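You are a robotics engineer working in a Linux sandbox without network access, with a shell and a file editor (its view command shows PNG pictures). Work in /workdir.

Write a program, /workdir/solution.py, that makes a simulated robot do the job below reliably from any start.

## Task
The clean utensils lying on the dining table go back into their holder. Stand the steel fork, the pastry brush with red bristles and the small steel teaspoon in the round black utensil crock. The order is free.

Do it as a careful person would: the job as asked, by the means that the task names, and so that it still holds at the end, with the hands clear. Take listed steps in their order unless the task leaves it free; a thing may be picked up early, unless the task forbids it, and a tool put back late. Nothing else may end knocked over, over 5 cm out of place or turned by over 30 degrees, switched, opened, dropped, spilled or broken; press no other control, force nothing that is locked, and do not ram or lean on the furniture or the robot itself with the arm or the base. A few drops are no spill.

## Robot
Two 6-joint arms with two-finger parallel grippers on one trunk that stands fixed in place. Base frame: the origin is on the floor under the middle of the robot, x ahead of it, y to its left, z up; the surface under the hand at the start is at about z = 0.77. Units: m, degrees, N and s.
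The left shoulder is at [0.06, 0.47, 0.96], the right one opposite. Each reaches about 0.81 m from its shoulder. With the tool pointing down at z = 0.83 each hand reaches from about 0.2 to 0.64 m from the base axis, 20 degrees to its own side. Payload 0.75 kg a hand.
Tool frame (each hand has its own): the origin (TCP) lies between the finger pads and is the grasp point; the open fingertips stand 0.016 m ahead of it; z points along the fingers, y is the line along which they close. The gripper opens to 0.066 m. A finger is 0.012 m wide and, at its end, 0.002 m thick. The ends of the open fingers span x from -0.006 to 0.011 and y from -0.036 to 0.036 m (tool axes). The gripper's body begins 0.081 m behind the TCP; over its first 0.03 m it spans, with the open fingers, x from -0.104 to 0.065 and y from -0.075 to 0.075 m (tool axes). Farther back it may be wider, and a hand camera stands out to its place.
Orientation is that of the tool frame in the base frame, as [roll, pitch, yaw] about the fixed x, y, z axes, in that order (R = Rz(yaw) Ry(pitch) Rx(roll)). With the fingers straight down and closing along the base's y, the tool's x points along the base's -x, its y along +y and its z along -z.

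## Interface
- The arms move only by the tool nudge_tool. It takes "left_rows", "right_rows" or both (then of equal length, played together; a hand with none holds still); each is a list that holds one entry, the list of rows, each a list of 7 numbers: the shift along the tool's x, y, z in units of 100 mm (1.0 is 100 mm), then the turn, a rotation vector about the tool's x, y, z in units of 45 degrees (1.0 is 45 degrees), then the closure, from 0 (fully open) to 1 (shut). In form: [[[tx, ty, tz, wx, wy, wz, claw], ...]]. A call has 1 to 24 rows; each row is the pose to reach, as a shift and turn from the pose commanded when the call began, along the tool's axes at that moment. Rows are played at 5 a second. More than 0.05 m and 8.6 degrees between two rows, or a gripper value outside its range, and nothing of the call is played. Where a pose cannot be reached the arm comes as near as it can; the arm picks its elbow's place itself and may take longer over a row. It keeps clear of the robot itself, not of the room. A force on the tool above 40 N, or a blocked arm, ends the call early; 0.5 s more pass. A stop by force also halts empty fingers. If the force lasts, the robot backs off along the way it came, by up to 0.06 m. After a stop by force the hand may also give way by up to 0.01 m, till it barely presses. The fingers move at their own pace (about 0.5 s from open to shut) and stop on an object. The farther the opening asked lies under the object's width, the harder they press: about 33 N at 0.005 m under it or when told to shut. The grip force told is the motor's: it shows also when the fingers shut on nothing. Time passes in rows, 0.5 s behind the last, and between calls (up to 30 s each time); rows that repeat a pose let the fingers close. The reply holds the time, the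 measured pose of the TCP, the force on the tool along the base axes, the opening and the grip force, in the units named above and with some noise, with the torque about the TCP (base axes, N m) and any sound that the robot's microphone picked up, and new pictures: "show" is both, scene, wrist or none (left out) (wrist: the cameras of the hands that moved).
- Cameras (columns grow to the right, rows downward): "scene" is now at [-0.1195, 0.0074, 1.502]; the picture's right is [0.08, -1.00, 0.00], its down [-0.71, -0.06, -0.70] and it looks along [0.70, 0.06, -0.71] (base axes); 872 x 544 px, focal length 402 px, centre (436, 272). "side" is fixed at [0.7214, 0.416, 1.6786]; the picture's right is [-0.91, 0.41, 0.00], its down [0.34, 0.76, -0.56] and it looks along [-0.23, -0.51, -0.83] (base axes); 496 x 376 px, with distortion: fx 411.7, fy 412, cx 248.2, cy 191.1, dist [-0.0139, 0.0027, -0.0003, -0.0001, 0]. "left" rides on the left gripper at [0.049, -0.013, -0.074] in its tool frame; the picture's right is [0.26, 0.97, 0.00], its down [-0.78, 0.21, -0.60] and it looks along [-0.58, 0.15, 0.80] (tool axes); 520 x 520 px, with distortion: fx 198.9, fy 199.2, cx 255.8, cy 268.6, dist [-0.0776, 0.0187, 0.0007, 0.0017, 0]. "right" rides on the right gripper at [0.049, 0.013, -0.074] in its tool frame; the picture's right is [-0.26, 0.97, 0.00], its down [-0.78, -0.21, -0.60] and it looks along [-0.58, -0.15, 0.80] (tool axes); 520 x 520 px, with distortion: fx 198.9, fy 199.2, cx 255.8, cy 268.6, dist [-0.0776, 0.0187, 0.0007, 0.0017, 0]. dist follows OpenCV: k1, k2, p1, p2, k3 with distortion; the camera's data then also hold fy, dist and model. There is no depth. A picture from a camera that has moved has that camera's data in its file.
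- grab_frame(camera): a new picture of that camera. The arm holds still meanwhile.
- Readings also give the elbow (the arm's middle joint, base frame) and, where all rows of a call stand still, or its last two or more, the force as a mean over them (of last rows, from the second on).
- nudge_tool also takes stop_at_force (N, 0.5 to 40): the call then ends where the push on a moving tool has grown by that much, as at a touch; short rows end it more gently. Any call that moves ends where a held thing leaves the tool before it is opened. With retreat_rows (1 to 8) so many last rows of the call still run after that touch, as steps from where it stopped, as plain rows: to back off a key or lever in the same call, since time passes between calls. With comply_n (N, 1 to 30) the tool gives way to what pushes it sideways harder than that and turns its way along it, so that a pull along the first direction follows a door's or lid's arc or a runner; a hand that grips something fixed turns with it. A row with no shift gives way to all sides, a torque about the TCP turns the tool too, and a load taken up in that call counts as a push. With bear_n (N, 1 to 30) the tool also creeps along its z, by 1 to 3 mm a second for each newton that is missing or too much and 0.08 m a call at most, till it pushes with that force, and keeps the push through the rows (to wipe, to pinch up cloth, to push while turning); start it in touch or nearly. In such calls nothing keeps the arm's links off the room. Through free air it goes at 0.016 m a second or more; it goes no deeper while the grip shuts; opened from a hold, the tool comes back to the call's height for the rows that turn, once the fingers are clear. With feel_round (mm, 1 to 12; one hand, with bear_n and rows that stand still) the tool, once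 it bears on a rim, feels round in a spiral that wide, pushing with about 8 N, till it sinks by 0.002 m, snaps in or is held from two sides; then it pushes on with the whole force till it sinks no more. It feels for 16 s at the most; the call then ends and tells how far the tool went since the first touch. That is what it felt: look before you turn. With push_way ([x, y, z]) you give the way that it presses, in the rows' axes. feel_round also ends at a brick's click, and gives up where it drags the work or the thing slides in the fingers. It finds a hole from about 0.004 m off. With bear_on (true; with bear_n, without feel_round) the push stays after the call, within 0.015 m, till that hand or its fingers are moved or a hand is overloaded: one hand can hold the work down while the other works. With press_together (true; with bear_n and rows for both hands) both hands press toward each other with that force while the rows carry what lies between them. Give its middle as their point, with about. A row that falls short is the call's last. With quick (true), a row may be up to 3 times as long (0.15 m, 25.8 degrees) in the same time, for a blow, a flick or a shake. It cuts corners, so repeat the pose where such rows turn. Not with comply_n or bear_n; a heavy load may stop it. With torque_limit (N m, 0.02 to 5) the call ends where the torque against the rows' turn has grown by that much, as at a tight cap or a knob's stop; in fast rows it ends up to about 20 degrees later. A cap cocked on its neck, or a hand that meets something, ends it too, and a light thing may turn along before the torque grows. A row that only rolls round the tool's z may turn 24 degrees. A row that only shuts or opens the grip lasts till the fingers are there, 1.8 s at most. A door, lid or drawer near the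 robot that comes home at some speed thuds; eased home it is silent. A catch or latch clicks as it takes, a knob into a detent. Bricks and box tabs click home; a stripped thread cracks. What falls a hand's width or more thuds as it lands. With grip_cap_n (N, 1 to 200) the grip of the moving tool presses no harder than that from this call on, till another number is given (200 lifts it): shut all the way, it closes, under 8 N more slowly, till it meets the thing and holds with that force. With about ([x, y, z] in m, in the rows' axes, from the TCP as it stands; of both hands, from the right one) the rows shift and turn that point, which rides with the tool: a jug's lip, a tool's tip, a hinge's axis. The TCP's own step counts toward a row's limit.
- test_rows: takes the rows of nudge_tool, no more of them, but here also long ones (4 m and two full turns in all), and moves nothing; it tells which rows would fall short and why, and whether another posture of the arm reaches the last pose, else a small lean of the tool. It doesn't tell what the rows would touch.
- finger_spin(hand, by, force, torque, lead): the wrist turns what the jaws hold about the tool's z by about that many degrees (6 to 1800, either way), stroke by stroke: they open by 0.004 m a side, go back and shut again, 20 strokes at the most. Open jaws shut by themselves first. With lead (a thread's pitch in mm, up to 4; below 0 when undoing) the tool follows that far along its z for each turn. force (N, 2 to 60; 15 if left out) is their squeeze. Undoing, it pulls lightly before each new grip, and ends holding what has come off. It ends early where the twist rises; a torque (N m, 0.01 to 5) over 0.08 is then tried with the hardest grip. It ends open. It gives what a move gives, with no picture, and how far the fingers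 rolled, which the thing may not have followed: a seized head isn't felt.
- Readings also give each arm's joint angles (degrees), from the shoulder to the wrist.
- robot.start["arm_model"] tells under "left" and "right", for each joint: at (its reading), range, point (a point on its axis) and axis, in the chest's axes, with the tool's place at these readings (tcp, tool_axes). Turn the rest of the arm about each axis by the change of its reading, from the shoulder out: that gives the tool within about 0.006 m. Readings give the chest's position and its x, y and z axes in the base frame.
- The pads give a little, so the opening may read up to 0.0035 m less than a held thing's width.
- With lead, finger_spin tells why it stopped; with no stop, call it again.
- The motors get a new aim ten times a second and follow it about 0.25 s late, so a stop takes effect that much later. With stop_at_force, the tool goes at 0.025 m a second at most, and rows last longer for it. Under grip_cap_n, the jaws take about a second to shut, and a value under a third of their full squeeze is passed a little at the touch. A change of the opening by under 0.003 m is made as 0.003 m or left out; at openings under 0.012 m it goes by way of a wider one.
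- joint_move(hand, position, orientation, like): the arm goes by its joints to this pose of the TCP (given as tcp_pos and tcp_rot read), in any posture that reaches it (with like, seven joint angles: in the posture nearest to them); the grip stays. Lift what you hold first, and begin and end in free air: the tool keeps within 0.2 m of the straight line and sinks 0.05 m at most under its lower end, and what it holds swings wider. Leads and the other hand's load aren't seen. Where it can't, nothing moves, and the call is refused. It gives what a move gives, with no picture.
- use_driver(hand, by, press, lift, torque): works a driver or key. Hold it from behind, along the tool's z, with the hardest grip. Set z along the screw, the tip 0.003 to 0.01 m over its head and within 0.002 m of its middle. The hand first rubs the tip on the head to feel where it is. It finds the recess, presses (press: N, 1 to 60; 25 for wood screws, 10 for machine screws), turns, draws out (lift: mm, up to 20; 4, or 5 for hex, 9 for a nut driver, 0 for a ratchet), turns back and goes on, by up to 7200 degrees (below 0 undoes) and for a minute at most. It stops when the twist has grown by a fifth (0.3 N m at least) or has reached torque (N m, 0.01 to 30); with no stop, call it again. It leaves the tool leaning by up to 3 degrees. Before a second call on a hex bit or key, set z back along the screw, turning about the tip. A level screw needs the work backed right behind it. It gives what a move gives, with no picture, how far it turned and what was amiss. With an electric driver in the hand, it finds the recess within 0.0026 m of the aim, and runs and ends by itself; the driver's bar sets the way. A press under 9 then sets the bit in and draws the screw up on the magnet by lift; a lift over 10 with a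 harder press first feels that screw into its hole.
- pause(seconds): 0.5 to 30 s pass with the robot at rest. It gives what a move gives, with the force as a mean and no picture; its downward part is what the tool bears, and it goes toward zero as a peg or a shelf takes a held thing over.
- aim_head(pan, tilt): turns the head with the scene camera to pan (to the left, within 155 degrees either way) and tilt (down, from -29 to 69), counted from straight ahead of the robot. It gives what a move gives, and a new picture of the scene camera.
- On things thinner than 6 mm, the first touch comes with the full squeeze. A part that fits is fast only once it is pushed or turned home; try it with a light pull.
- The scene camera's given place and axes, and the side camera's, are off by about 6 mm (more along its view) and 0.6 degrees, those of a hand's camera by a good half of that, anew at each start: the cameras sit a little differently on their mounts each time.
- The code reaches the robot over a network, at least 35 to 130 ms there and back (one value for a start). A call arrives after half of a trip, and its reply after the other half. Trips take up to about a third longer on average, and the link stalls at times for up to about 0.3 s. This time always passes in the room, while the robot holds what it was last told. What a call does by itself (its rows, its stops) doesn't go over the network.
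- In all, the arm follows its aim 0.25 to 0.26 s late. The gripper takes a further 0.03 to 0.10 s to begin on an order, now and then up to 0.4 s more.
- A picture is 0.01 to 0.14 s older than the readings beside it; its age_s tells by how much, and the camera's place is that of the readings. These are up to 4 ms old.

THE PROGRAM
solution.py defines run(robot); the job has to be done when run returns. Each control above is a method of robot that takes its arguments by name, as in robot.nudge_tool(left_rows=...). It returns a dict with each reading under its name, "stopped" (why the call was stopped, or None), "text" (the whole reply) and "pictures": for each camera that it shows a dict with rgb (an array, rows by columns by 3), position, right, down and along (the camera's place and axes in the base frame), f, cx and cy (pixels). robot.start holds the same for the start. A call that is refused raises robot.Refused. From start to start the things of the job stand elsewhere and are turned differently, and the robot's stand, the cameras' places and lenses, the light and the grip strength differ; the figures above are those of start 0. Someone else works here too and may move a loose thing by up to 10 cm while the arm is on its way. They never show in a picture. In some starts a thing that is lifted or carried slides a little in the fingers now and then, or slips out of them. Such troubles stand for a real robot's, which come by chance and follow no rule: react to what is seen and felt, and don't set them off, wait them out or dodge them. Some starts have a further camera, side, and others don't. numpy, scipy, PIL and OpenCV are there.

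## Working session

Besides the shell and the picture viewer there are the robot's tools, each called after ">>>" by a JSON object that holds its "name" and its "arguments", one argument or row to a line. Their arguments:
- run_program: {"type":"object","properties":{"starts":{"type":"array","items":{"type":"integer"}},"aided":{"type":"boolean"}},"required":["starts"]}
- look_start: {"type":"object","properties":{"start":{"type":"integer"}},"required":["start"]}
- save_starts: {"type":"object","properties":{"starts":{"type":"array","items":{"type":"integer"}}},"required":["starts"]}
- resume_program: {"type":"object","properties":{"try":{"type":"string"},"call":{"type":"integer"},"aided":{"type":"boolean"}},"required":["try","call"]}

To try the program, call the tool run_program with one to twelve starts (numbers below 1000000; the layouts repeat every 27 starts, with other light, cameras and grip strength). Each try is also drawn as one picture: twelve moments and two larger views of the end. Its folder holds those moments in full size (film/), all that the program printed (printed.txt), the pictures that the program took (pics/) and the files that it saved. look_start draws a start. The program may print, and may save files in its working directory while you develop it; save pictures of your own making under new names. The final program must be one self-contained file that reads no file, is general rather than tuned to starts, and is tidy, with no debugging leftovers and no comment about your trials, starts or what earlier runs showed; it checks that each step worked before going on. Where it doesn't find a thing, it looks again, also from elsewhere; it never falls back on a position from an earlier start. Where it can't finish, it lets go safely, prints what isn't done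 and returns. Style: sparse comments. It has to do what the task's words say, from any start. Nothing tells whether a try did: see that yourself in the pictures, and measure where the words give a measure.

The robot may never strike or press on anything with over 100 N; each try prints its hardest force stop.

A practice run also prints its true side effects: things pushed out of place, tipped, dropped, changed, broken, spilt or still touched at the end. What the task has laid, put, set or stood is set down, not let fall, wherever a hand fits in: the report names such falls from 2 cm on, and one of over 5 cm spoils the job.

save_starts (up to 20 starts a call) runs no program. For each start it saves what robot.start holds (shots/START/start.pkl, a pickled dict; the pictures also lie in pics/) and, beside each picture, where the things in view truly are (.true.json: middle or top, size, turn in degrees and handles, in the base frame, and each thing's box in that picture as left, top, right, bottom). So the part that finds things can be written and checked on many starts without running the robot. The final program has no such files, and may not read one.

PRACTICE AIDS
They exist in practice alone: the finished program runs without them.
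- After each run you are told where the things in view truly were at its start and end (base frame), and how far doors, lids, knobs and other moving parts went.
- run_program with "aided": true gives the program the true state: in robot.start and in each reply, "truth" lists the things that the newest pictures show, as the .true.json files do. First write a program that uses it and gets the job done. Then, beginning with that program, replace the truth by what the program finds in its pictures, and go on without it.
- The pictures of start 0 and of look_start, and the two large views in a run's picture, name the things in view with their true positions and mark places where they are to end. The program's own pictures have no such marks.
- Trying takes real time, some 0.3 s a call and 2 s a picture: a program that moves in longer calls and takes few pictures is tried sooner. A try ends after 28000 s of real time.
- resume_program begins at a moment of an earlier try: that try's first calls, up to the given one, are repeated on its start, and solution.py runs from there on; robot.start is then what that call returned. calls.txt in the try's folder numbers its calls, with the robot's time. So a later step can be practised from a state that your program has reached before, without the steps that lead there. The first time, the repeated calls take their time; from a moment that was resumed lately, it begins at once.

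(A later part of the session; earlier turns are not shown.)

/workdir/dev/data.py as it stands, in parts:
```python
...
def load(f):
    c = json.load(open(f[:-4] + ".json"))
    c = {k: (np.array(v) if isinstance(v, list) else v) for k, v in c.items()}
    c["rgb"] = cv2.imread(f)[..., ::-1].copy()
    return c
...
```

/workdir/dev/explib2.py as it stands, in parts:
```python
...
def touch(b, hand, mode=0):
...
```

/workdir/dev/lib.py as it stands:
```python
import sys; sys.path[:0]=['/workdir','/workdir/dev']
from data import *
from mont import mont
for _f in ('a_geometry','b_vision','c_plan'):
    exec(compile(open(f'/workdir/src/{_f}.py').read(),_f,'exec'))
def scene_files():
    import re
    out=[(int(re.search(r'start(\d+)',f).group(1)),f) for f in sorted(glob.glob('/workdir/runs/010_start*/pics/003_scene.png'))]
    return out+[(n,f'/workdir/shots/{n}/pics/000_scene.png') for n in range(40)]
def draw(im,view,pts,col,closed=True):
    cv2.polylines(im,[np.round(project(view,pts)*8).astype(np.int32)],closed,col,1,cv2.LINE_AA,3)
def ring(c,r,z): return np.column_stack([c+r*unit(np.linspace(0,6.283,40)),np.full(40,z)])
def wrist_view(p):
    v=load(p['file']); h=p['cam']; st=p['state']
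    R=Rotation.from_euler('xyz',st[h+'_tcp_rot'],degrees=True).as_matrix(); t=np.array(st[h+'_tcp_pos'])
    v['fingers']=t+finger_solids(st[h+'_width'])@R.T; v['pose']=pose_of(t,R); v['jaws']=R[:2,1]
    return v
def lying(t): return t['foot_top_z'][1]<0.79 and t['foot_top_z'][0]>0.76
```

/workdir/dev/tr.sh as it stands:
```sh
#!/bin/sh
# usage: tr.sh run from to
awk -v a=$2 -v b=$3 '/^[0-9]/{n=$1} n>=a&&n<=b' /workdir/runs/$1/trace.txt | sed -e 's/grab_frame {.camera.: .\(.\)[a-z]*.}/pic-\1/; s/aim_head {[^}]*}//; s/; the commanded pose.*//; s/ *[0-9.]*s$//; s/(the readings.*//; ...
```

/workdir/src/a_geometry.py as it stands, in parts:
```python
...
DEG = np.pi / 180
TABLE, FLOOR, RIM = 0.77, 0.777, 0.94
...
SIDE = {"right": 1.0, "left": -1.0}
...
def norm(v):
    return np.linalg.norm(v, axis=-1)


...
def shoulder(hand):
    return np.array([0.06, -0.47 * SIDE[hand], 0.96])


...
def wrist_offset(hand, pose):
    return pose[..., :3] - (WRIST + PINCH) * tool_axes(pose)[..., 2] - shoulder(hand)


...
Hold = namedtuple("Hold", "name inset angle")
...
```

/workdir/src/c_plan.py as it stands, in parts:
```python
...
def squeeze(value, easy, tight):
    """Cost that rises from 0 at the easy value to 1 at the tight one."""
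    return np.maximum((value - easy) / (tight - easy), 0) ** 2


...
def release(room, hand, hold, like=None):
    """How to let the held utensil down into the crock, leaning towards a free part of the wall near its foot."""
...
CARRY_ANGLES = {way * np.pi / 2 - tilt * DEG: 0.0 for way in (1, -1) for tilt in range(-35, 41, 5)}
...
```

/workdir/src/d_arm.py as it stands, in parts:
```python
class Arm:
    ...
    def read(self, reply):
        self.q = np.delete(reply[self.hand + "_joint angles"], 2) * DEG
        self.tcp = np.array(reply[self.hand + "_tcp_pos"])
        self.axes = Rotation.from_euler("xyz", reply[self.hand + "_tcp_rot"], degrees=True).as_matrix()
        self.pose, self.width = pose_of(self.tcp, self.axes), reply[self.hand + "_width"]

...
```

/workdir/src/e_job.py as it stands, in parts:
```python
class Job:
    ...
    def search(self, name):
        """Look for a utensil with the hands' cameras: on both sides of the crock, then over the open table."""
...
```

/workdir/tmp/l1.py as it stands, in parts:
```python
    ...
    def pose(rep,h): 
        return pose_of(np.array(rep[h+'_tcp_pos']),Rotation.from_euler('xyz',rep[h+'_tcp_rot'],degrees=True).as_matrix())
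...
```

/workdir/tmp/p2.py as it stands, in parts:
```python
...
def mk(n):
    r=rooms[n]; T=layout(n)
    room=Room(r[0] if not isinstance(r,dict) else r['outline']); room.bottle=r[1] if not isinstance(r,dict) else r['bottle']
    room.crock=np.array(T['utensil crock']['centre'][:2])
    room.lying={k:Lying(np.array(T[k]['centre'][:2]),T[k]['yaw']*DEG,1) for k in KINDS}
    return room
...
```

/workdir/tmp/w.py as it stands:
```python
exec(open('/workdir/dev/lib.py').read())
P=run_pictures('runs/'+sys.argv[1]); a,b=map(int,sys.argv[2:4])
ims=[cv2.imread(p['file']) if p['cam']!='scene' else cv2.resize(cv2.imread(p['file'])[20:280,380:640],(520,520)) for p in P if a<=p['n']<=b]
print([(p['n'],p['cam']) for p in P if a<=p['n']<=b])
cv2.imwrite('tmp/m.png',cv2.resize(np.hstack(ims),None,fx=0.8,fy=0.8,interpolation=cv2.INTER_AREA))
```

```bash
cd /workdir; grep -n "^# \(plan\|release\|rim\|touch\|crock\)\|look\|let_go\|survey aim" runs/040_start70012/trace.txt | cut -c1-230 | sed -n 1,90p | awk '/stand|release|rim|survey/' | head -50; python3 dev/land.py te 'runs/040_*'
```

```text
3:3 survey aim_head {'pan': 0, 'tilt': 47} te [0.563, 0.194, 0.772] y0 z[0.77, 0.775] 5.6s
33:19 survey aim_head {'pan': 0, 'tilt': 47} te [0.56, 0.195, 0.772] y2 z[0.77, 0.775] 2.8s
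78:46 survey aim_head {'pan': 0, 'tilt': 47} te [0.455, 0.07, 0.772] y45 z[0.77, 0.775] 5.6s
83:48 advance>stand>pick>sight>look grab_frame {'camera': 'right'} te [0.455, 0.07, 0.772] y45 z[0.77, 0.775] 5.5s
88:50 advance>stand>pick>close_in>look_closely>look grab_frame {'camera': 'right'} te [0.455, 0.07, 0.772] y45 z[0.77, 0.775] 2.5s
99:57 advance>stand>pick>look_closely>look grab_frame {'camera': 'right'} te [0.455, 0.07, 0.772] y45 z[0.77, 0.775] 5.3s
105:# release c2.2 [0.7379 -0.2553 0.9239 h174 t-57] foot[17. -2.] head[65. -7.] te in11.4 b70
114:65 advance>stand>look grab_frame {'camera': 'right'} te [0.728, -0.247, 0.938] y137 z[0.873, 1.003] 2.7s
115:# rim None
120:68 advance>stand>look grab_frame {'camera': 'right'} te [0.735, -0.247, 0.893] y138 z[0.828, 0.958] 2.3s
121:# rim [ 0.6969 -0.2621  0.943 ]
122:# release c2.2 [0.7317 -0.2602 0.9239 h174 t-57] foot[17. -2.] head[65. -7.] te in11.4 b70
129:72 advance>stand>debug_look>look grab_frame {'camera': 'right'} te [0.731, -0.254, 0.879] y129 z[0.814, 0.944] 4.3s
130:73 advance>stand>let_go>grip r t132 rows 3 [0.7321 -0.2608 0.9306] h174 t-57.2 l-0.1 F13 w0.0216 g0   3.9s
137:78 survey aim_head {'pan': 0, 'tilt': 47} te [0.692, -0.253, 0.803] y3 z[0.774, 0.832]; fo [0.458, -0.103, 0.772] y177 z[0.77, 0.775] 3.2s
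179:103 survey aim_head {'pan': 0, 'tilt': 47} te [0.692, -0.253, 0.803] y3 z[0.774, 0.832]; fo [0.492, -0.128, 0.772] y-46 z[0.77, 0.775] 4.8s
184:105 advance>stand>pick>sight>look grab_frame {'camera': 'right'} te [0.692, -0.253, 0.803] y3 z[0.774, 0.832]; fo [0.492, -0.128, 0.772] y-46 z[0.77, 0.775] 3.5s
189:107 advance>stand>pick>close_in>look_closely>look grab_frame {'camera': 'right'} te [0.692, -0.253, 0.803] y3 z[0.774, 0.832]; fo [0.492, -0.128, 0.772] y-46 z[0.77, 0.775] 4.9s
199:113 advance>stand>pick>look_closely>look grab_frame {'camera': 'right'} te [0.692, -0.253, 0.803] y3 z[0.774, 0.832]; fo [0.492, -0.128, 0.772] y-46 z[0.77, 0.775] 2.2s
205:# release c1.3 [0.7101 -0.2220 0.9513 h-126 t-62] foot[-5. 11.] head[29. 58.] fo in21.2 b75
213:120 advance>stand>look grab_frame {'camera': 'right'} te [0.692, -0.253, 0.803] y3 z[0.774, 0.832]; fo [0.704, -0.238, 0.953] y-125 z[0.864, 1.043] 2.3s
214:# rim None
219:123 advance>stand>look grab_frame {'camera': 'right'} te [0.692, -0.253, 0.803] y3 z[0.774, 0.832]; fo [0.706, -0.23, 0.907] y-125 z[0.818, 0.997] 2.3s
220:# rim None
223:125 advance>stand>debug_look>look grab_frame {'camera': 'right'} te [0.692, -0.253, 0.803] y3 z[0.774, 0.832]; fo [0.707, -0.228, 0.881] y-129 z[0.792, 0.971] 2.4s
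224:126 advance>stand>let_go>grip r t244 rows 3 [0.7103 -0.2215 0.9492] h-126 t-61.3 l-0.3 F3 w0.0216 g0   5.1s
231:131 survey aim_head {'pan': 0, 'tilt': 47} te [0.692, -0.253, 0.803] y3 z[0.774, 0.832]; pa [0.618, 0.058, 0.776] y-180 z[0.77, 0.781]; fo [0.714, -0.217, 0.862] y-125 z[0.774, 0.95] 4.1s
264:150 survey aim_head {'pan': 0, 'tilt': 47} te [0.692, -0.253, 0.803] y3 z[0.774, 0.832]; pa [0.615, 0.047, 0.776] y170 z[0.77, 0.781]; fo [0.714, -0.217, 0.862] y-125 z[0.774, 0.95] 4.0s
306:174 survey aim_head {'pan': 0, 'tilt': 47} te [0.692, -0.253, 0.803] y3 z[0.774, 0.832]; pa [0.497, -0.012, 0.776] y90 z[0.77, 0.781]; fo [0.714, -0.217, 0.862] y-125 z[0.774, 0.95] 6.4s
311:176 advance>stand>pick>sight>look grab_frame {'camera': 'right'} te [0.692, -0.253, 0.803] y3 z[0.774, 0.832]; pa [0.497, -0.012, 0.776] y90 z[0.77, 0.781]; fo [0.714, -0.217, 0.862] y-125 z[0.774, 0.95] 2.8s
316:178 advance>stand>pick>close_in>look_closely>look grab_frame {'camera': 'right'} te [0.692, -0.253, 0.803] y3 z[0.774, 0.832]; pa [0.497, -0.012, 0.776] y90 z[0.77, 0.781]; fo [0.714, -0.217, 0.862] y-125 z[0.774, 0.95] 1.4s
326:184 advance>stand>pick>look_closely>look grab_frame {'camera': 'right'} te [0.692, -0.253, 0.803] y3 z[0.774, 0.832]; pa [0.497, -0.012, 0.776] y90 z[0.77, 0.781]; fo [0.714, -0.217, 0.862] y-125 z[0.774, 0.95] 1.6s
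332:# release c1.4 [0.6726 -0.2919 0.9545 h72 t74] foot[-16. -15.] head[-30. -58.] pa in34.1 b-65
342:193 advance>stand>look grab_frame {'camera': 'right'} te [0.692, -0.253, 0.803] y3 z[0.774, 0.832]; pa [0.678, -0.287, 0.954] y77 z[0.851, 1.057]; fo [0.714, -0.217, 0.862] y-125 z[0.774, 0.95] 1.7s
343:# rim [ 0.6967 -0.2616  0.939 ]
344:# release c1.4 [0.6716 -0.2993 0.9545 h72 t74] foot[-16. -15.] head[-30. -58.] pa in34.1 b-65
347:195 advance>stand>look grab_frame {'camera': 'right'} te [0.692, -0.253, 0.803] y3 z[0.774, 0.832]; pa [0.674, -0.293, 0.903] y76 z[0.8, 1.006]; fo [0.714, -0.217, 0.862] y-125 z[0.774, 0.95] 1.3s
348:# rim None
351:197 advance>stand>debug_look>look grab_frame {'camera': 'right'} te [0.692, -0.253, 0.803] y3 z[0.774, 0.832]; pa [0.67, -0.29, 0.878] y77 z[0.775, 0.981]; fo [0.714, -0.217, 0.862] y-125 z[0.774, 0.95] 1.3s
352:198 advance>stand>let_go>grip r t401 rows 3 [0.6687 -0.2978 0.9534] h72 t75.0 l0.1 F3 w0.0274 g0   4.4s
358:202 survey aim_head {'pan': 0, 'tilt': 47} te [0.692, -0.253, 0.803] y3 z[0.774, 0.832]; pa [0.666, -0.295, 0.876] y69 z[0.774, 0.978]; fo [0.714, -0.217, 0.862] y-125 z[0.774, 0.95] 3.0s
040_start70001 b  70 fall 33 lean 11 foot [15  5] upper r40 -> lean 21 dfoot [3 0] upper [64  5] end 20 ance>stand>let_go>grip
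040_start70002 b  74 fall 33 lean 12 foot [18  9] upper r46 -> lean 15 dfoot [8 3] upper [60 17] end 15 ance>stand>let_go>grip
040_start70003 b  55 fall 25 lean 16 foot [16  2] upper r52 -> lean 15 dfoot [11 -3] upper [ 59 -11] end 15 ance>stand>let_go>grip
040_start70004 b  55 fall 26 lean 18 foot [ 6 -2] upper r47 -> lean 20 dfoot [10  7] upper [59 15] end 20 ance>stand>let_go>grip
040_start70005 b  65 fall 33 lean  4 foot [25 23] upper r41 -> lean  9 dfoot [4 7] upper [33 50] end  9 ance>stand>let_go>grip
040_start70006 b  55 fall 30 lean 19 foot [ 8 -3] upper r51 -> lean 19 dfoot [12  5] upper [62 -4] end 19 ance>stand>let_go>grip
040_start70007 b  70 fall 42 lean 16 foot [5 0] upper r41 -> lean 19 dfoot [13 -7] upper [ 56 -24] end 19 ance>stand>let_go>grip
040_start70008 b  70 fall 41 lean 12 foot [ 5 -3] upper r33 -> lean 24 dfoot [4 3] upper [62 -2] end 24 ance>stand>let_go>grip
040_start70009 b  60 fall 38 lean 14 foot [13  2] upper r45 -> lean 18 dfoot [10  1] upper [ 59 -16] end 18 ance>stand>let_go>grip
040_start70010 b  55 fall 18 lean 11 foot [21 10] upper r47 -> lean 17 dfoot [2 1] upper [60 18] end 17 ance>stand>let_go>grip
040_start70011 b  54 fall 76 lean 19 foot [3 6] upper r46 -> lean 22 dfoot [19 15] upper [61 -9] end 21 ance>stand>let_go>grip
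040_start70012 b  70 fall 40 lean  1 foot [18 30] upper r37 -> lean 66 dfoot [11 18] upper [-41 -47] end 66 ance>stand>let_go>grip
```

```bash
cd /workdir; dev/tr.sh 040_start70012 46 75 | cut -c1-170; python3 tmp/w.py 040_start70012 57 72; cat dev/land.py
```

```text
46 survey te [0.455, 0.07, 0.772] y45 z[0.77, 0.775]
# survey [ 0.705 -0.2475] {te(0.456 0.076 y44 s0.57) fo(0.462 -0.095 y178 s0.61) pa(0.624 0.067 y-179 s0.59)} 0.6922
# plan 2.4350 r c2.4 [0.4218 0.0429 0.7739 h44 t20] te in14.0 b70 op35 sl12 None None
47 advance>stand>pick>sight>travel r t91 r22 [0.4209 0.0424 0.8616] h44 t19.5 l0.5 F29 w0.0660 g0 miss [-0.9 -0.5 -2.3] 
48 advance>stand>pick>sight>look pic-r te [0.455, 0.07, 0.772] y45 z[0.77, 0.775]
# sight (0.458 0.057 y45 s0.53)
# refit r c2.4 [0.4238 0.0232 0.7739 h45 t20] te in14.0 b70 op35 sl12
49 advance>stand>pick>close_in>move r t95 r11 [0.4246 0.0230 0.8032] h45 t19.9 l0.4 F8 w0.0350 g0 miss [ 0.8 -0.2 -0.7] 
50 advance>stand>pick>close_in>look_closely>look pic-r te [0.455, 0.07, 0.772] y45 z[0.77, 0.775]
# closely (0.458 0.059 y45 s0.45)
# refit r c2.4 [0.4242 0.0248 0.7739 h45 t20] te in14.0 b70 op35 sl12
51 advance>stand>pick>settle>move r t96 r3 [0.4229 0.0243 0.7910] h45 t19.7 l0.3 F5 w0.0350 g0 miss [-1.3 -0.5 -0.9] 
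52 advance>stand>pick>touch_down>move r t98 r4 [0.4224 0.0247 0.7768] h45 t19.6 l0.2 F5 w0.0350 g0 miss [-1.8 -0.1 -0.1] 
53 advance>stand>pick>touch_down r t99 r3 [0.4223 0.0254 0.7739] h45 t20.1 l0.1 F5 w0.0350 g0
54 advance>stand>pick>touch_down r t100 r3 [0.4224 0.0253 0.7721] h45 t20.1 l0.1 F9 w0.0350 g0
55 advance>stand>pick>touch_down r t101 r3 [0.4227 0.0258 0.7721] h45 t20.3 l0.1 F14 w0.0350 g0
56 advance>stand>pick>touch_down r t102 r2 [0.4226 0.0259 0.7721] h45 t20.1 l0.3 F23 w0.0350 g0
57 advance>stand>pick>look_closely>look pic-r te [0.455, 0.07, 0.772] y45 z[0.77, 0.775]
# closely (0.460 0.060 y45 s0.45)
# touch -0.0026 0.0019 -0.0019
58 advance>stand>pick>grip r t104 r3 [0.4268 0.0223 0.7720] h44 t20.0 l-0.1 F15 w0.0108 g33
59 advance>stand>pick>move r t106 r8 [0.4238 0.0213 0.8056] h45 t19.6 l-0.1 F10 w0.0108 g33 miss [-3. -1. -6.4] 
# release c2.2 [0.7379 -0.2553 0.9239 h174 t-57] foot[17. -2.] head[65. -7.] te in11.4 b70
60 advance>stand>travel r t110 r18 [0.5426 -0.0632 0.9192] h93 t8.9 l-31.1 F11 w0.0108 g33
61 advance>stand>travel r t115 r18 [0.6252 -0.1899 1.0520] h155 t-40.3 l-27.0 F11 w0.0108 g33
62 advance>stand>travel r t119 r18 [0.7201 -0.2540 1.0887] h174 t-56.8 l0.2 F36 w0.0108 g33 miss [-0.8 -0.4 -1.8] 
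63 advance>stand>crock_moved pic-s te [0.72, -0.25, 1.038] y144 z[0.973, 1.103]
# crock [ 0.7055 -0.2475] 0.6300
64 advance>stand>move r t122 r13 [0.7291 -0.2525 0.9892] h174 t-57.0 l-0.1 F8 w0.0108 g34 miss [-1.3 2. -1.4] 
65 advance>stand>look pic-r te [0.728, -0.247, 0.938] y137 z[0.873, 1.003]
# rim None
66 advance>stand>crock_moved pic-s te [0.728, -0.247, 0.938] y137 z[0.873, 1.003]
# crock [ 0.703 -0.247] 0.4332
67 advance>stand>move r t124 r7 [0.7372 -0.2535 0.9447] h174 t-56.8 l-0.2 F8 w0.0108 g33 miss [-0.7 1.8 -0.8] 
68 advance>stand>look pic-r te [0.735, -0.247, 0.893] y138 z[0.828, 0.958]
# rim [ 0.6969 -0.2621 0.943 ]
# release c2.2 [0.7317 -0.2602 0.9239 h174 t-57] foot[17. -2.] head[65. -7.] te in11.4 b70
69 advance>stand>settle>move r t126 r5 [0.7299 -0.2622 0.9395] h174 t-56.2 l0.2 F31 w0.0108 g32 miss [-1.8 -2. -9. ] 
70 advance>stand>settle>move r t128 r3 [0.7316 -0.2617 0.9462] h174 t-56.8 l-0.0 F8 w0.0108 g33 miss [-0. -1.6 -2.3] 
71 advance>stand>move r t131 r14 [0.7326 -0.2606 0.9315] h174 t-57.5 l-0.1 F8 w0.0108 g33 miss [ 1. -0.4 4.6] 
72 advance>stand>debug_look>look pic-r te [0.731, -0.254, 0.879] y129 z[0.814, 0.944]
73 advance>stand>let_go>grip r t132 r3 [0.7321 -0.2608 0.9306] h174 t-57.2 l-0.1 F13 w0.0216 g0
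74 advance>stand>move r t136 r14 [0.7317 -0.2595 1.0274] h174 t-57.0 l0.2 F9 w0.0216 g0 miss [-0.4 1.3 -3.2] 
75 clear_hands>travel r t141 r22 [0.4905 -0.3571 1.0687] h98 t-32.2 l-0.3 F7 w0.0216 g0
[(57, 'right'), (63, 'scene'), (65, 'right'), (66, 'scene'), (68, 'right'), (72, 'right')]
import pickle,sys,glob,numpy as np
def ends(t,c,L):
    y,ti=np.radians([t['yaw'],t['tilt']]); d=np.array([np.cos(y),np.sin(y)])*abs(np.cos(ti)); m=np.array(t['centre'][:2])-c
    return m+d*L/2,m-d*L/2,np.degrees(np.arcsin(abs(np.cos(ti))))
name=sys.argv[1]; Ln={'te':.13,'fo':.18,'pa':.206}[name]
for r in sorted(sum((glob.glob(a) for a in sys.argv[2:]),[])):
    try: L=pickle.load(open(r+'/log.pkl','rb'))
    except: continue
    seq=[];c=None;rel=None
    for e in L:
        T=e['reply'].get('truth') or []; T=T['things'] if isinstance(T,dict) else T; T={t['name'][:2]:t for t in T}
        if 'ut' in T: c=np.array(T['ut']['centre'][:2])
        if 'release' in e.get('data',{}): rel=e['data']['release']
        if name in T and c is not None: seq.append((e,T[name],c,rel))
    for i,(e,t,c,rel) in enumerate(seq[:-1]):
        t2=seq[i+1][1]
        if np.linalg.norm(np.array(t['centre'][:2])-c)<0.07 and t['foot_top_z'][0]>0.777 and t2['foot_top_z'][0]<0.776 and t['foot_top_z'][0]<0.88:
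            f,u,l=ends(t,c,Ln); w=(u-f)/np.linalg.norm(u-f); B=np.array([w,[-w[1],w[0]]])
            f2,u2,l2=ends(t2,seq[i+1][2],Ln); f3,u3,l3=ends(seq[-1][1],seq[-1][2],Ln)
            b=rel[1]['angle'] if rel and isinstance(rel[1],dict) else 0
            print(r[5:],'b%4.0f'%np.degrees(b),'fall %2.0f'%((t['foot_top_z'][0]-.774)*1e3),'lean %2.0f'%l,'foot',np.round(B@f*1e3).astype(int),'upper r%2.0f'%(np.linalg.norm(u)*1e3),'-> lean %2.0f'%l2,'dfoot',np.round(B@(f2-f)*1e3).astype(int),'upper',np.round(B@u2*1e3).astype(int),'end %2.0f'%l3,seq[i+1][0]['where'][-22:])
```

View /workdir/tmp/m.png

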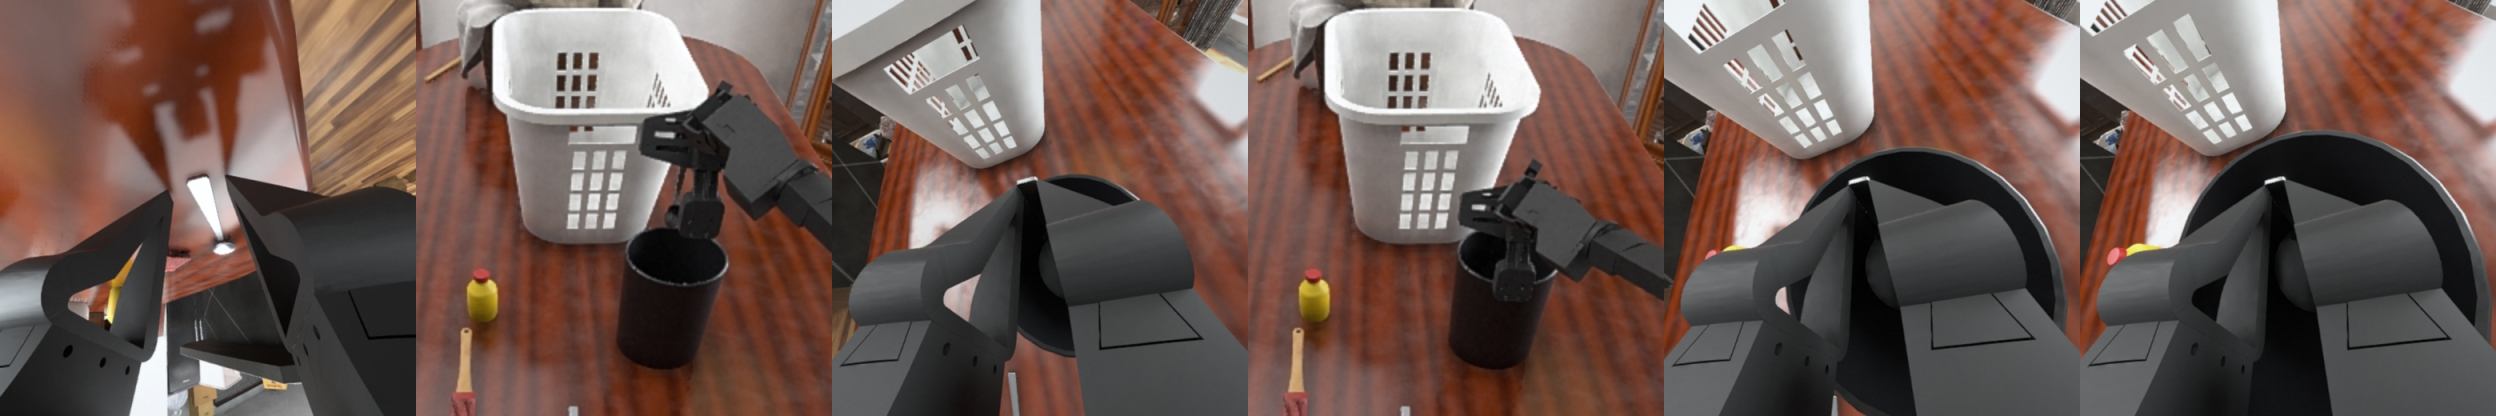

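```bash
cd /workdir; cat > tmp/dr2.py <<'EOF'
import pickle,sys,glob,numpy as np
def axis(t):
    y,ti=np.radians([t['yaw'],t['tilt']]); return np.array([np.cos(y),np.sin(y)])*abs(np.cos(ti))
rows=[]
for r in sorted(sum((glob.glob(a) for a in sys.argv[1:]),[])):
    try: L=pickle.load(open(r+'/log.pkl','rb'))
    except: continue
    rel=None; leans=[]; touch=None; true_in=None; last=None
    for i,e in enumerate(L):
        T=e['reply'].get('truth') or []; T=T['things'] if isinstance(T,dict) else T; T={t['name'][:2]:t for t in T}
        d=e.get('data',{})
        if 'touch' in d: touch=d['touch']; leans=[]
        if 'release' in d: rel=d['release']
        if not rel or rel[1]['name']!='teaspoon': continue
        if 'te' in T and 'stand>' in e['where'] and 'pick' not in e['where'] and e['name']=='grab_frame':
            h=rel[0]['pose'][3]; u=np.array([np.cos(h),np.sin(h)]); a=axis(T['te']); last=T['te']
            leans.append((np.degrees(np.arcsin(a@u)),np.degrees(np.arcsin(a@[-u[1],u[0]]))))
        if 'stand>let_go' in e['where'] and leans:
            fin=[t for x in L[i:] for t in ((lambda T:T['things'] if isinstance(T,dict) else T)(x['reply'].get('truth') or [])) if t['name']=='teaspoon']
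            sl=np.degrees(rel[0]['pose'][4]+rel[1]['angle'])
            rows.append((r[5:],np.degrees(rel[1]['angle']),rel[1]['inset']*1e3,sl,leans[0][0],leans[-1][0],leans[-1][1],(last['foot_top_z'][0]-.774)*1e3,90-abs(fin[-1]['tilt']) if fin else -1,touch[2]*1e3,e['reply'].get('right_width',0)))
            rel=None
rows.sort(key=lambda x:abs(x[5])-abs(x[3]))
for x in rows: print('%-16s b%4.0f in%4.1f slant%4.0f first%4.0f last%4.0f side%3.0f fall%3.0f end%3.0f dz%5.1f'%x[:10])
EOF
python3 tmp/dr2.py 'runs/029_*' 'runs/03*' 'runs/04*' > tmp/dr2.txt; wc -l tmp/dr2.txt; head -40 tmp/dr2.txt; echo ...; tail -12 tmp/dr2.txt; awk '{if ($0 ~ /end *(3[0-9]|[4-9][0-9])/) print}' tmp/dr2.txt
```

```text
100 tmp/dr2.txt
040_start70005   b  65 in11.4 slant  17 first  -0 last   3 side -2 fall 33 end  9 dz -2.6
038_start565     b  55 in14.7 slant  17 first   7 last   4 side -0 fall 26 end  7 dz -1.1
040_start70012   b  70 in11.4 slant  13 first   2 last   1 side -1 fall 40 end-66 dz -1.9
038_start570     b  60 in14.3 slant  17 first   5 last   5 side  3 fall 24 end 11 dz  1.0
036_start553     b  54 in20.0 slant  17 first  11 last   7 side -3 fall 14 end 15 dz  1.5
029_start264     b  65 in12.5 slant  12 first   3 last   3 side -1 fall 39 end  8 dz -3.1
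038_start568     b  60 in13.6 slant  17 first   7 last   8 side -1 fall 32 end 14 dz -2.0
036_start560     b  55 in19.8 slant  17 first  14 last   9 side -1 fall 18 end 15 dz  3.5
038_start558     b  60 in14.0 slant  17 first  11 last  10 side  3 fall 23 end 14 dz -3.1
036_start561     b  70 in11.5 slant  13 first   6 last   6 side -2 fall 29 end 16 dz -2.2
038_start338     b  54 in11.9 slant  17 first   9 last  10 side  2 fall 23 end-16 dz -3.1
032_start332     b  75 in16.0 slant  13 first   7 last   7 side -4 fall 39 end 20 dz -4.5
040_start70010   b  55 in12.4 slant  17 first  13 last  11 side -2 fall 18 end 17 dz  4.9
032_start348     b  75 in14.7 slant  13 first   7 last   7 side  1 fall 37 end 17 dz  0.5
030_start277     b  55 in15.2 slant  16 first  10 last  10 side -1 fall 31 end 13 dz -0.0
030_start289     b  54 in19.8 slant  16 first  10 last  10 side  1 fall 35 end 11 dz  5.7
033_start386     b -59 in17.9 slant  17 first  10 last  11 side  4 fall 62 end-27 dz  4.7
031_start320     b  70 in17.8 slant  13 first   8 last   7 side  3 fall 27 end 13 dz  4.9
036_start563     b  70 in16.8 slant  13 first   7 last   8 side  2 fall 39 end 17 dz  5.4
033_start413     b  55 in17.8 slant -17 first -12 last -12 side -4 fall 60 end-22 dz -0.5
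038_start348     b  75 in15.0 slant  13 first  10 last   9 side  2 fall 46 end 22 dz  1.8
039_start574     b  55 in14.1 slant  17 first  13 last  13 side -1 fall 27 end 18 dz -0.1
029_start260     b  70 in15.1 slant  16 first  12 last  12 side -0 fall 49 end 14 dz  1.7
038_start571     b  55 in13.6 slant  17 first  14 last  14 side  1 fall 26 end 19 dz  1.4
031_start319     b  55 in11.5 slant  17 first  14 last  14 side -1 fall 23 end 12 dz  3.9
040_start70009   b  60 in16.1 slant  17 first  16 last  14 side  1 fall 38 end 18 dz  1.9
030_start271     b  65 in11.1 slant  16 first  13 last  13 side  1 fall 49 end  0 dz -2.4
029_start251     b  55 in13.8 slant -16 first -14 last -14 side -4 fall 61 end-27 dz -4.2
029_start249     b  70 in15.7 slant  16 first  16 last  14 side -3 fall 44 end  5 dz  2.5
032_start345     b  70 in10.9 slant  13 first  10 last  11 side -2 fall 54 end 17 dz -2.4
029_start259     b  75 in12.7 slant  12 first  11 last  10 side  1 fall 46 end 20 dz  3.2
032_start338     b  54 in13.4 slant  17 first  15 last  15 side -1 fall 20 end 19 dz -2.9
032_start335     b  55 in14.3 slant  17 first  14 last  15 side -1 fall 27 end 20 dz  0.2
033_start459     b  55 in10.6 slant -17 first -20 last -15 side  1 fall 62 end-19 dz -3.5
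031_start317     b  55 in19.6 slant  17 first  15 last  15 side -1 fall 28 end 13 dz  3.7
030_start274     b  54 in15.6 slant  16 first  15 last  14 side  0 fall 27 end 12 dz  1.6
036_start559     b  55 in15.0 slant  17 first  15 last  15 side -0 fall 21 end 15 dz  6.1
029_start261     b -60 in12.0 slant -16 first -15 last -14 side  0 fall 39 end 16 dz -7.2
040_start70001   b  70 in14.3 slant  13 first  11 last  11 side  0 fall 33 end 20 dz  2.2
039_start575     b -54 in13.2 slant  17 first  15 last  16 side  4 fall 61 end-26 dz -3.7
...
040_start70007   b  70 in17.4 slant  13 first  17 last  16 side  2 fall 42 end 19 dz  5.1
030_start295     b  55 in16.4 slant  16 first  21 last  19 side  3 fall 32 end 16 dz  2.3
033_start378     b  55 in10.3 slant -17 first -21 last -20 side  2 fall 66 end-24 dz -3.9
031_start305     b  60 in13.7 slant -17 first -20 last -20 side -1 fall 79 end-18 dz -0.8
030_start283     b  55 in15.2 slant  16 first  20 last  19 side -5 fall 30 end 17 dz  4.6
033_start432     b  54 in14.8 slant -17 first -22 last -21 side  4 fall 71 end-25 dz -4.0
036_start558     b -60 in13.6 slant  17 first  19 last  21 side  3 fall 70 end-19 dz -6.2
033_start405     b  55 in15.8 slant -17 first -22 last -21 side  1 fall 64 end  1 dz -1.2
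032_start340     b  70 in13.0 slant  13 first  18 last  18 side  2 fall 46 end 22 dz  4.4
038_start569     b  55 in15.5 slant -17 first -22 last -22 side  1 fall 74 end 21 dz  3.0
029_start255     b  70 in15.1 slant  16 first  22 last  22 side -1 fall 50 end 24 dz  2.9
033_start351     b  60 in10.2 slant -17 first -26 last -24 side  0 fall 72 end 11 dz -2.8
032_start324     b  60 in11.4 slant -17 first -19 last -18 side -1 fall 73 end 69 dz -2.8
029_start245     b  55 in17.4 slant -16 first -17 last -17 side -0 fall 92 end 68 dz  1.7
```

```bash
cd /workdir; cat > tmp/te_rel.py <<'EOF'
exec(open('/workdir/tmp/p2.py').read().split("if __name__")[0])
from multiprocessing import Pool
def f(n):
    room=mk(n); out=[]
    for hand in SIDE:
        for a in CARRY_ANGLES:
            if abs(a)<86*DEG and (r:=release(room,hand,Hold('teaspoon',0.014,a))):
                tc=squeeze(np.sign(a)*np.pi/2-a,10*DEG,42*DEG)+squeeze(np.sign(a)*np.pi/2-a,-20*DEG,-40*DEG)
                sl=r.pose[4]+a; fall=r.pose[2]-FLOOR-0.116*np.cos(sl)
                out.append((r.cost+tc,'%s c%.1f b%.0f sl%.0f f%.0f r%.3f'%(hand[0],r.cost+tc,a/DEG,sl/DEG*np.sign(a),fall*1e3,norm(wrist_offset(hand,r.pose)))))
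    out.sort()
    return '%2d d%.3f '%(n,min(norm(room.crock-shoulder(h)[:2]) for h in SIDE))+' | '.join(o[1] for o in out[:3])
with Pool(8) as p: print('\n'.join(sorted(p.map(f,range(27)),key=lambda s:s[3:9])))
EOF
python3 tmp/te_rel.py
```

```text
15 d0.470 r c1.1 b50 sl17 f13 r0.516 | r c1.1 b55 sl17 f23 r0.521 | r c1.4 b60 sl17 f34 r0.528
25 d0.505 r c1.1 b50 sl17 f13 r0.551 | r c1.1 b55 sl17 f23 r0.555 | r c1.4 b60 sl17 f34 r0.556
11 d0.512 r c1.1 b50 sl17 f13 r0.556 | r c1.1 b55 sl17 f23 r0.555 | r c1.4 b60 sl17 f34 r0.551
22 d0.515 r c1.1 b50 sl17 f13 r0.553 | r c1.1 b55 sl17 f23 r0.558 | r c1.4 b60 sl17 f34 r0.555
10 d0.526 r c1.1 b50 sl17 f13 r0.556 | r c1.1 b55 sl17 f23 r0.551 | r c1.4 b60 sl17 f34 r0.554
19 d0.543 r c1.1 b50 sl17 f13 r0.556 | r c1.1 b55 sl17 f23 r0.551 | r c1.4 b60 sl17 f34 r0.551
14 d0.547 r c1.1 b50 sl17 f13 r0.554 | r c1.1 b55 sl17 f23 r0.554 | r c1.4 b60 sl17 f34 r0.554
26 d0.553 r c1.1 b50 sl17 f13 r0.553 | r c1.1 b55 sl17 f23 r0.551 | r c1.5 b60 sl17 f34 r0.550
13 d0.572 r c1.1 b50 sl17 f13 r0.556 | r c1.2 b55 sl17 f23 r0.551 | r c1.5 b60 sl17 f34 r0.556
 7 d0.580 r c1.1 b50 sl17 f13 r0.557 | r c1.2 b55 sl17 f23 r0.557 | r c1.5 b60 sl17 f34 r0.555
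 5 d0.601 r c1.2 b50 sl17 f13 r0.559 | r c1.2 b55 sl17 f23 r0.555 | r c1.5 b60 sl17 f34 r0.555
 4 d0.607 r c1.2 b50 sl17 f13 r0.559 | r c1.2 b55 sl17 f23 r0.556 | r c1.5 b60 sl17 f34 r0.555
20 d0.610 r c1.2 b50 sl17 f13 r0.560 | r c1.2 b55 sl17 f23 r0.555 | r c1.5 b60 sl17 f34 r0.558
 3 d0.622 r c1.3 b55 sl17 f23 r0.559 | r c1.3 b50 sl17 f13 r0.568 | r c1.5 b60 sl17 f34 r0.557
18 d0.655 r c1.8 b60 sl17 f34 r0.572 | r c2.0 b55 sl17 f23 r0.585 | r c2.1 b65 sl17 f45 r0.560
 1 d0.669 r c2.1 b60 sl17 f34 r0.585 | r c2.3 b65 sl17 f45 r0.572 | r c2.4 b70 sl13 f34 r0.556
17 d0.685 r c2.4 b70 sl13 f34 r0.561 | r c2.7 b65 sl17 f45 r0.586 | r c2.8 b75 sl13 f41 r0.560
12 d0.691 r c2.5 b70 sl13 f34 r0.567 | r c2.8 b75 sl13 f41 r0.560 | r c3.2 b60 sl13 f31 r0.586
 9 d0.694 r c2.6 b70 sl13 f34 r0.570 | r c2.9 b75 sl13 f41 r0.562 | r c3.4 b65 sl13 f41 r0.574
21 d0.695 r c2.6 b70 sl13 f34 r0.571 | r c2.9 b75 sl13 f41 r0.563 | r c3.4 b65 sl13 f41 r0.575
 6 d0.696 r c2.6 b70 sl13 f34 r0.573 | r c2.9 b75 sl13 f41 r0.564 | r c3.4 b65 sl13 f41 r0.576
23 d0.709 r c2.8 b70 sl13 f34 r0.576 | r c3.1 b75 sl13 f41 r0.572 | r c4.3 b65 sl13 f41 r0.586
24 d0.718 r c3.0 b70 sl13 f34 r0.584 | r c3.3 b75 sl13 f41 r0.579 | r c7.7 b50 sl-17 f63 r0.532
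16 d0.725 r c3.5 b75 sl13 f41 r0.583 | r c7.7 b50 sl-17 f63 r0.530 | r c7.7 b55 sl-17 f65 r0.523
 8 d0.743 r c7.7 b50 sl-17 f63 r0.547 | r c7.7 b55 sl-17 f65 r0.540 | r c8.0 b60 sl-17 f69 r0.552
 0 d0.748 r c7.7 b50 sl-17 f63 r0.550 | r c7.8 b55 sl-17 f65 r0.543 | r c8.0 b60 sl-17 f69 r0.554
 2 d0.752 r c7.7 b50 sl-17 f63 r0.553 | r c7.8 b55 sl-17 f65 r0.546 | r c8.0 b60 sl-17 f69 r0.553
```

```bash
cd /workdir; python3 dev/land.py te 'runs/01*' 'runs/02*' 'runs/03*' 'runs/04*' > tmp/land_all.txt; wc -l tmp/land_all.txt; python3 - <<'EOF'
import re
R=[]
for l in open('/workdir/tmp/land_all.txt'):
    m=re.search(r'fall +(\d+) lean +(\d+) foot \[ *(-?\d+) +(-?\d+)\] upper r *(\d+) -> lean +(\d+).*end +(\d+)',l)
    if m: R.append((list(map(int,m.groups())),l.rstrip()[:130]))
R.sort(key=lambda r:r[0][2])
for r in R:
    if r[0][2]<=3 or r[0][5]>27 or r[0][6]>27: print(r[1])
EOF
```

```text
134 tmp/land_all.txt
013_start108 b   0 fall 60 lean 40 foot [-59  -3] upper r25 -> lean 68 dfoot [ 4 21] upper [ 59 -22] end 68 stand>grip>play
013_start119 b   0 fall  8 lean 21 foot [-32  -4] upper r15 -> lean 70 dfoot [-27  -6] upper [62 10] end 70 stand>grip>play
013_start112 b   0 fall 74 lean 22 foot [-26   1] upper r22 -> lean 18 dfoot [1 2] upper [14  1] end 66 tand>_logged_move>move
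013_start113 b   0 fall 75 lean 21 foot [-24   6] upper r24 -> lean 18 dfoot [-1 -4] upper [16  3] end 46 tand>_logged_move>move
036_start558 b -60 fall 70 lean 21 foot [-19 -10] upper r29 -> lean 19 dfoot [22 -3] upper [ 41 -31] end 19 ance>stand>let_go>grip
013_start132 b   0 fall 11 lean 12 foot [-15   1] upper r12 -> lean 65 dfoot [-43  10] upper [ 54 -26] end 65 stand>grip>play
016_start213 b  64 fall 67 lean 19 foot [-7 -3] upper r36 -> lean 26 dfoot [15 11] upper [65  3] end 26 ance>stand>let_go>grip
016_start197 b  60 fall 66 lean 19 foot [-6  2] upper r36 -> lean 30 dfoot [ 4 -3] upper [ 61 -16] end 30 ance>stand>let_go>grip
033_start351 b  60 fall 72 lean 24 foot [-6  1] upper r47 -> lean 11 dfoot [24 -9] upper [43 -7] end 11 ance>stand>let_go>grip
036_start556 b  55 fall 81 lean 16 foot [-4  2] upper r32 -> lean 15 dfoot [21  0] upper [50 -2] end 16 ance>stand>let_go>grip
029_start251 b  55 fall 61 lean 14 foot [-3 -1] upper r28 -> lean 27 dfoot [ 6 -7] upper [ 50 -44] end 27 ance>stand>let_go>grip
033_start405 b  55 fall 64 lean 21 foot [-3  1] upper r43 -> lean  1 dfoot [35  1] upper [34  2] end  1 ance>stand>let_go>grip
029_start255 b  70 fall 50 lean 22 foot [-1  5] upper r48 -> lean 24 dfoot [ 13 -11] upper [63 10] end 24 ance>stand>let_go>grip
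033_start359 b  60 fall 78 lean 15 foot [-1 11] upper r34 -> lean 22 dfoot [29 -4] upper [29 56] end 22 exp>advance>stand>move
033_start378 b  55 fall 66 lean 20 foot [0 7] upper r45 -> lean 24 dfoot [17 13] upper [67  1] end 24 ance>stand>let_go>grip
033_start432 b  54 fall 71 lean 21 foot [ 0 11] upper r48 -> lean 25 dfoot [13 13] upper [65  5] end 25 ance>stand>let_go>grip
032_start340 b  70 fall 46 lean 18 foot [1 1] upper r41 -> lean 22 dfoot [ 13 -11] upper [63 -9] end 22 ance>stand>let_go>grip
015_start178 b  70 fall 23 lean 16 foot [  2 -11] upper r39 -> lean 22 dfoot [ 6 -5] upper [ 54 -32] end 22 stand>let_go>grip
029_start243 b  55 fall 64 lean 18 foot [ 2 -6] upper r42 -> lean 21 dfoot [ 15 -13] upper [63 -9] end 21 ance>stand>let_go>grip
029_start266 b  70 fall 40 lean 14 foot [ 2 -3] upper r34 -> lean 22 dfoot [ 8 -5] upper [ 53 -31] end 22 ance>stand>let_go>grip
033_start413 b  55 fall 60 lean 13 foot [2 0] upper r31 -> lean 22 dfoot [14 -4] upper [ 50 -39] end 22 ance>stand>let_go>grip
038_start569 b  55 fall 74 lean 22 foot [ 2 -6] upper r51 -> lean 22 dfoot [ 9 13] upper [53 31] end 21 ance>stand>let_go>grip
031_start306 b  70 fall 57 lean 17 foot [3 5] upper r42 -> lean 20 dfoot [15 16] upper [62 15] end 20 ance>stand>let_go>grip
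039_start572 b  55 fall 27 lean 19 foot [3 2] upper r45 -> lean 21 dfoot [11  7] upper [61  7] end 21 ance>stand>let_go>grip
040_start70011 b  54 fall 76 lean 19 foot [3 6] upper r46 -> lean 22 dfoot [19 15] upper [61 -9] end 21 ance>stand>let_go>grip
029_start245 b  55 fall 92 lean 17 foot [12 -2] upper r50 -> lean 68 dfoot [17 53] upper [-35 -51] end 68 ance>stand>let_go>grip
028_start224 b   0 fall 80 lean 22 foot [13 -1] upper r62 -> lean 29 dfoot [  7 -10] upper [-24 -55] end 29 _exp
040_start70012 b  70 fall 40 lean  1 foot [18 30] upper r37 -> lean 66 dfoot [11 18] upper [-41 -47] end 66 ance>stand>let_go>grip
032_start324 b  60 fall 73 lean 18 foot [21 -2] upper r61 -> lean 69 dfoot [ 29 -27] upper [-53  35] end 69 ance>stand>let_go>grip
024_start224 b  70 fall 79 lean 16 foot [23 -4] upper r59 -> lean 66 dfoot [36 10] upper [-56 -23] end 66 ance>stand>let_go>grip
027_start224 b   0 fall 71 lean 16 foot [23 -4] upper r59 -> lean 66 dfoot [34 -9] upper [-56  22] end 66 _exp
```

```bash
cd /workdir; ls -la --time-style=full-iso old | tail -12; ls -d --time-style=full-iso -l runs/029_start243 runs/030_start271 runs/031_start297 runs/032_start324 runs/033_start351 runs/034_start541 runs/036_start553; ls runs/032_start324; python3 - <<'EOF'
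import re,collections,numpy as np
B=collections.defaultdict(list)
for l in open('/workdir/tmp/dr2.txt'):
    m=re.search(r'b *(-?\d+) in([\d.]+) slant *(-?\d+) first *(-?\d+) last *(-?\d+).*dz *(-?[\d.]+)',l); b,i,s,f,la,dz=map(float,m.groups())
    B[l[:3]].append(((la-s)*np.sign(b)*1,i,dz))
for k in sorted(B): print(k,len(B[k]),np.round(np.mean(B[k],0),1),sorted(int(x[0]) for x in B[k]))
EOF
```

```text
drwxr-xr-x 11 agent agent  4096 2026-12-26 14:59:09.278516558 +0000 ..
-rw-r--r--  1 agent agent 61335 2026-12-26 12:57:44.130498226 +0000 solution_v021_clean.py
drwxr-xr-x  2 agent agent  4096 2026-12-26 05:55:21.781008558 +0000 src1
drwxr-xr-x  2 agent agent  4096 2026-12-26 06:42:52.531540210 +0000 src2
drwxr-xr-x  2 agent agent  4096 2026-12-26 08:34:46.255445871 +0000 v016
drwxr-xr-x  2 agent agent  4096 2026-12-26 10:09:34.706078773 +0000 v017
drwxr-xr-x  2 agent agent  4096 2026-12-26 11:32:10.423175029 +0000 v018
drwxr-xr-x  2 agent agent  4096 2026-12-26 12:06:50.989575928 +0000 v019
drwxr-xr-x  2 agent agent  4096 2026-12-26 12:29:07.367822843 +0000 v020
drwxr-xr-x  2 agent agent  4096 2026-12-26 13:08:05.497602310 +0000 v021
drwxr-xr-x  2 agent agent  4096 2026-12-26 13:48:25.436372540 +0000 v022_src
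drwxr-xr-x  2 agent agent  4096 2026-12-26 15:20:18.745628382 +0000 v023_src
drwxr-xr-x 4 agent agent 4096 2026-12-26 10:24:12.607078748 +0000 runs/029_start243
drwxr-xr-x 4 agent agent 4096 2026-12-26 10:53:15.027142432 +0000 runs/030_start271
drwxr-xr-x 4 agent agent 4096 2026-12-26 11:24:23.707210731 +0000 runs/031_start297
drwxr-xr-x 4 agent agent 4096 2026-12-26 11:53:23.159274307 +0000 runs/032_start324
drwxr-xr-x 4 agent agent 4096 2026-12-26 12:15:08.723322024 +0000 runs/033_start351
drwxr-xr-x 4 agent agent 4096 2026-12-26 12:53:04.291405194 +0000 runs/034_start541
drwxr-xr-x 4 agent agent 4096 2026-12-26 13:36:42.859500901 +0000 runs/036_start553
calls.txt
film
film.png
log.pkl
pics
printed.txt
solution.py
trace.txt
029 12 [-1.1 14.2  0.1] [-9, -4, -2, -2, -2, -2, -1, -1, 0, 2, 2, 6]
030 12 [-0.8 15.8  1.6] [-6, -6, -3, -2, -1, -1, 0, 0, 1, 2, 3, 3]
031 12 [-1.1 15.3  2.4] [-6, -3, -3, -2, -2, -1, -1, 0, 0, 1, 2, 2]
032 12 [-1.4 14.6  0.1] [-6, -6, -2, -2, -2, -1, -1, -1, -1, 0, 0, 5]
033 11 [-0.5 14.7 -0.3] [-7, -4, -4, -3, -1, 0, 0, 0, 2, 5, 6]
036 11 [-3.1 15.4  1.8] [-10, -8, -7, -5, -4, -2, -1, 0, 0, 1, 2]
038 12 [-5.2 14.5 -0.3] [-13, -12, -9, -7, -7, -5, -4, -3, -2, -1, 0, 0]
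039 6 [ 0.3 15.5  0.6] [-4, 0, 1, 1, 2, 2]
040 12 [-3.  14.9  1.9] [-14, -12, -6, -3, -2, -2, -1, -1, -1, 1, 2, 3]
```

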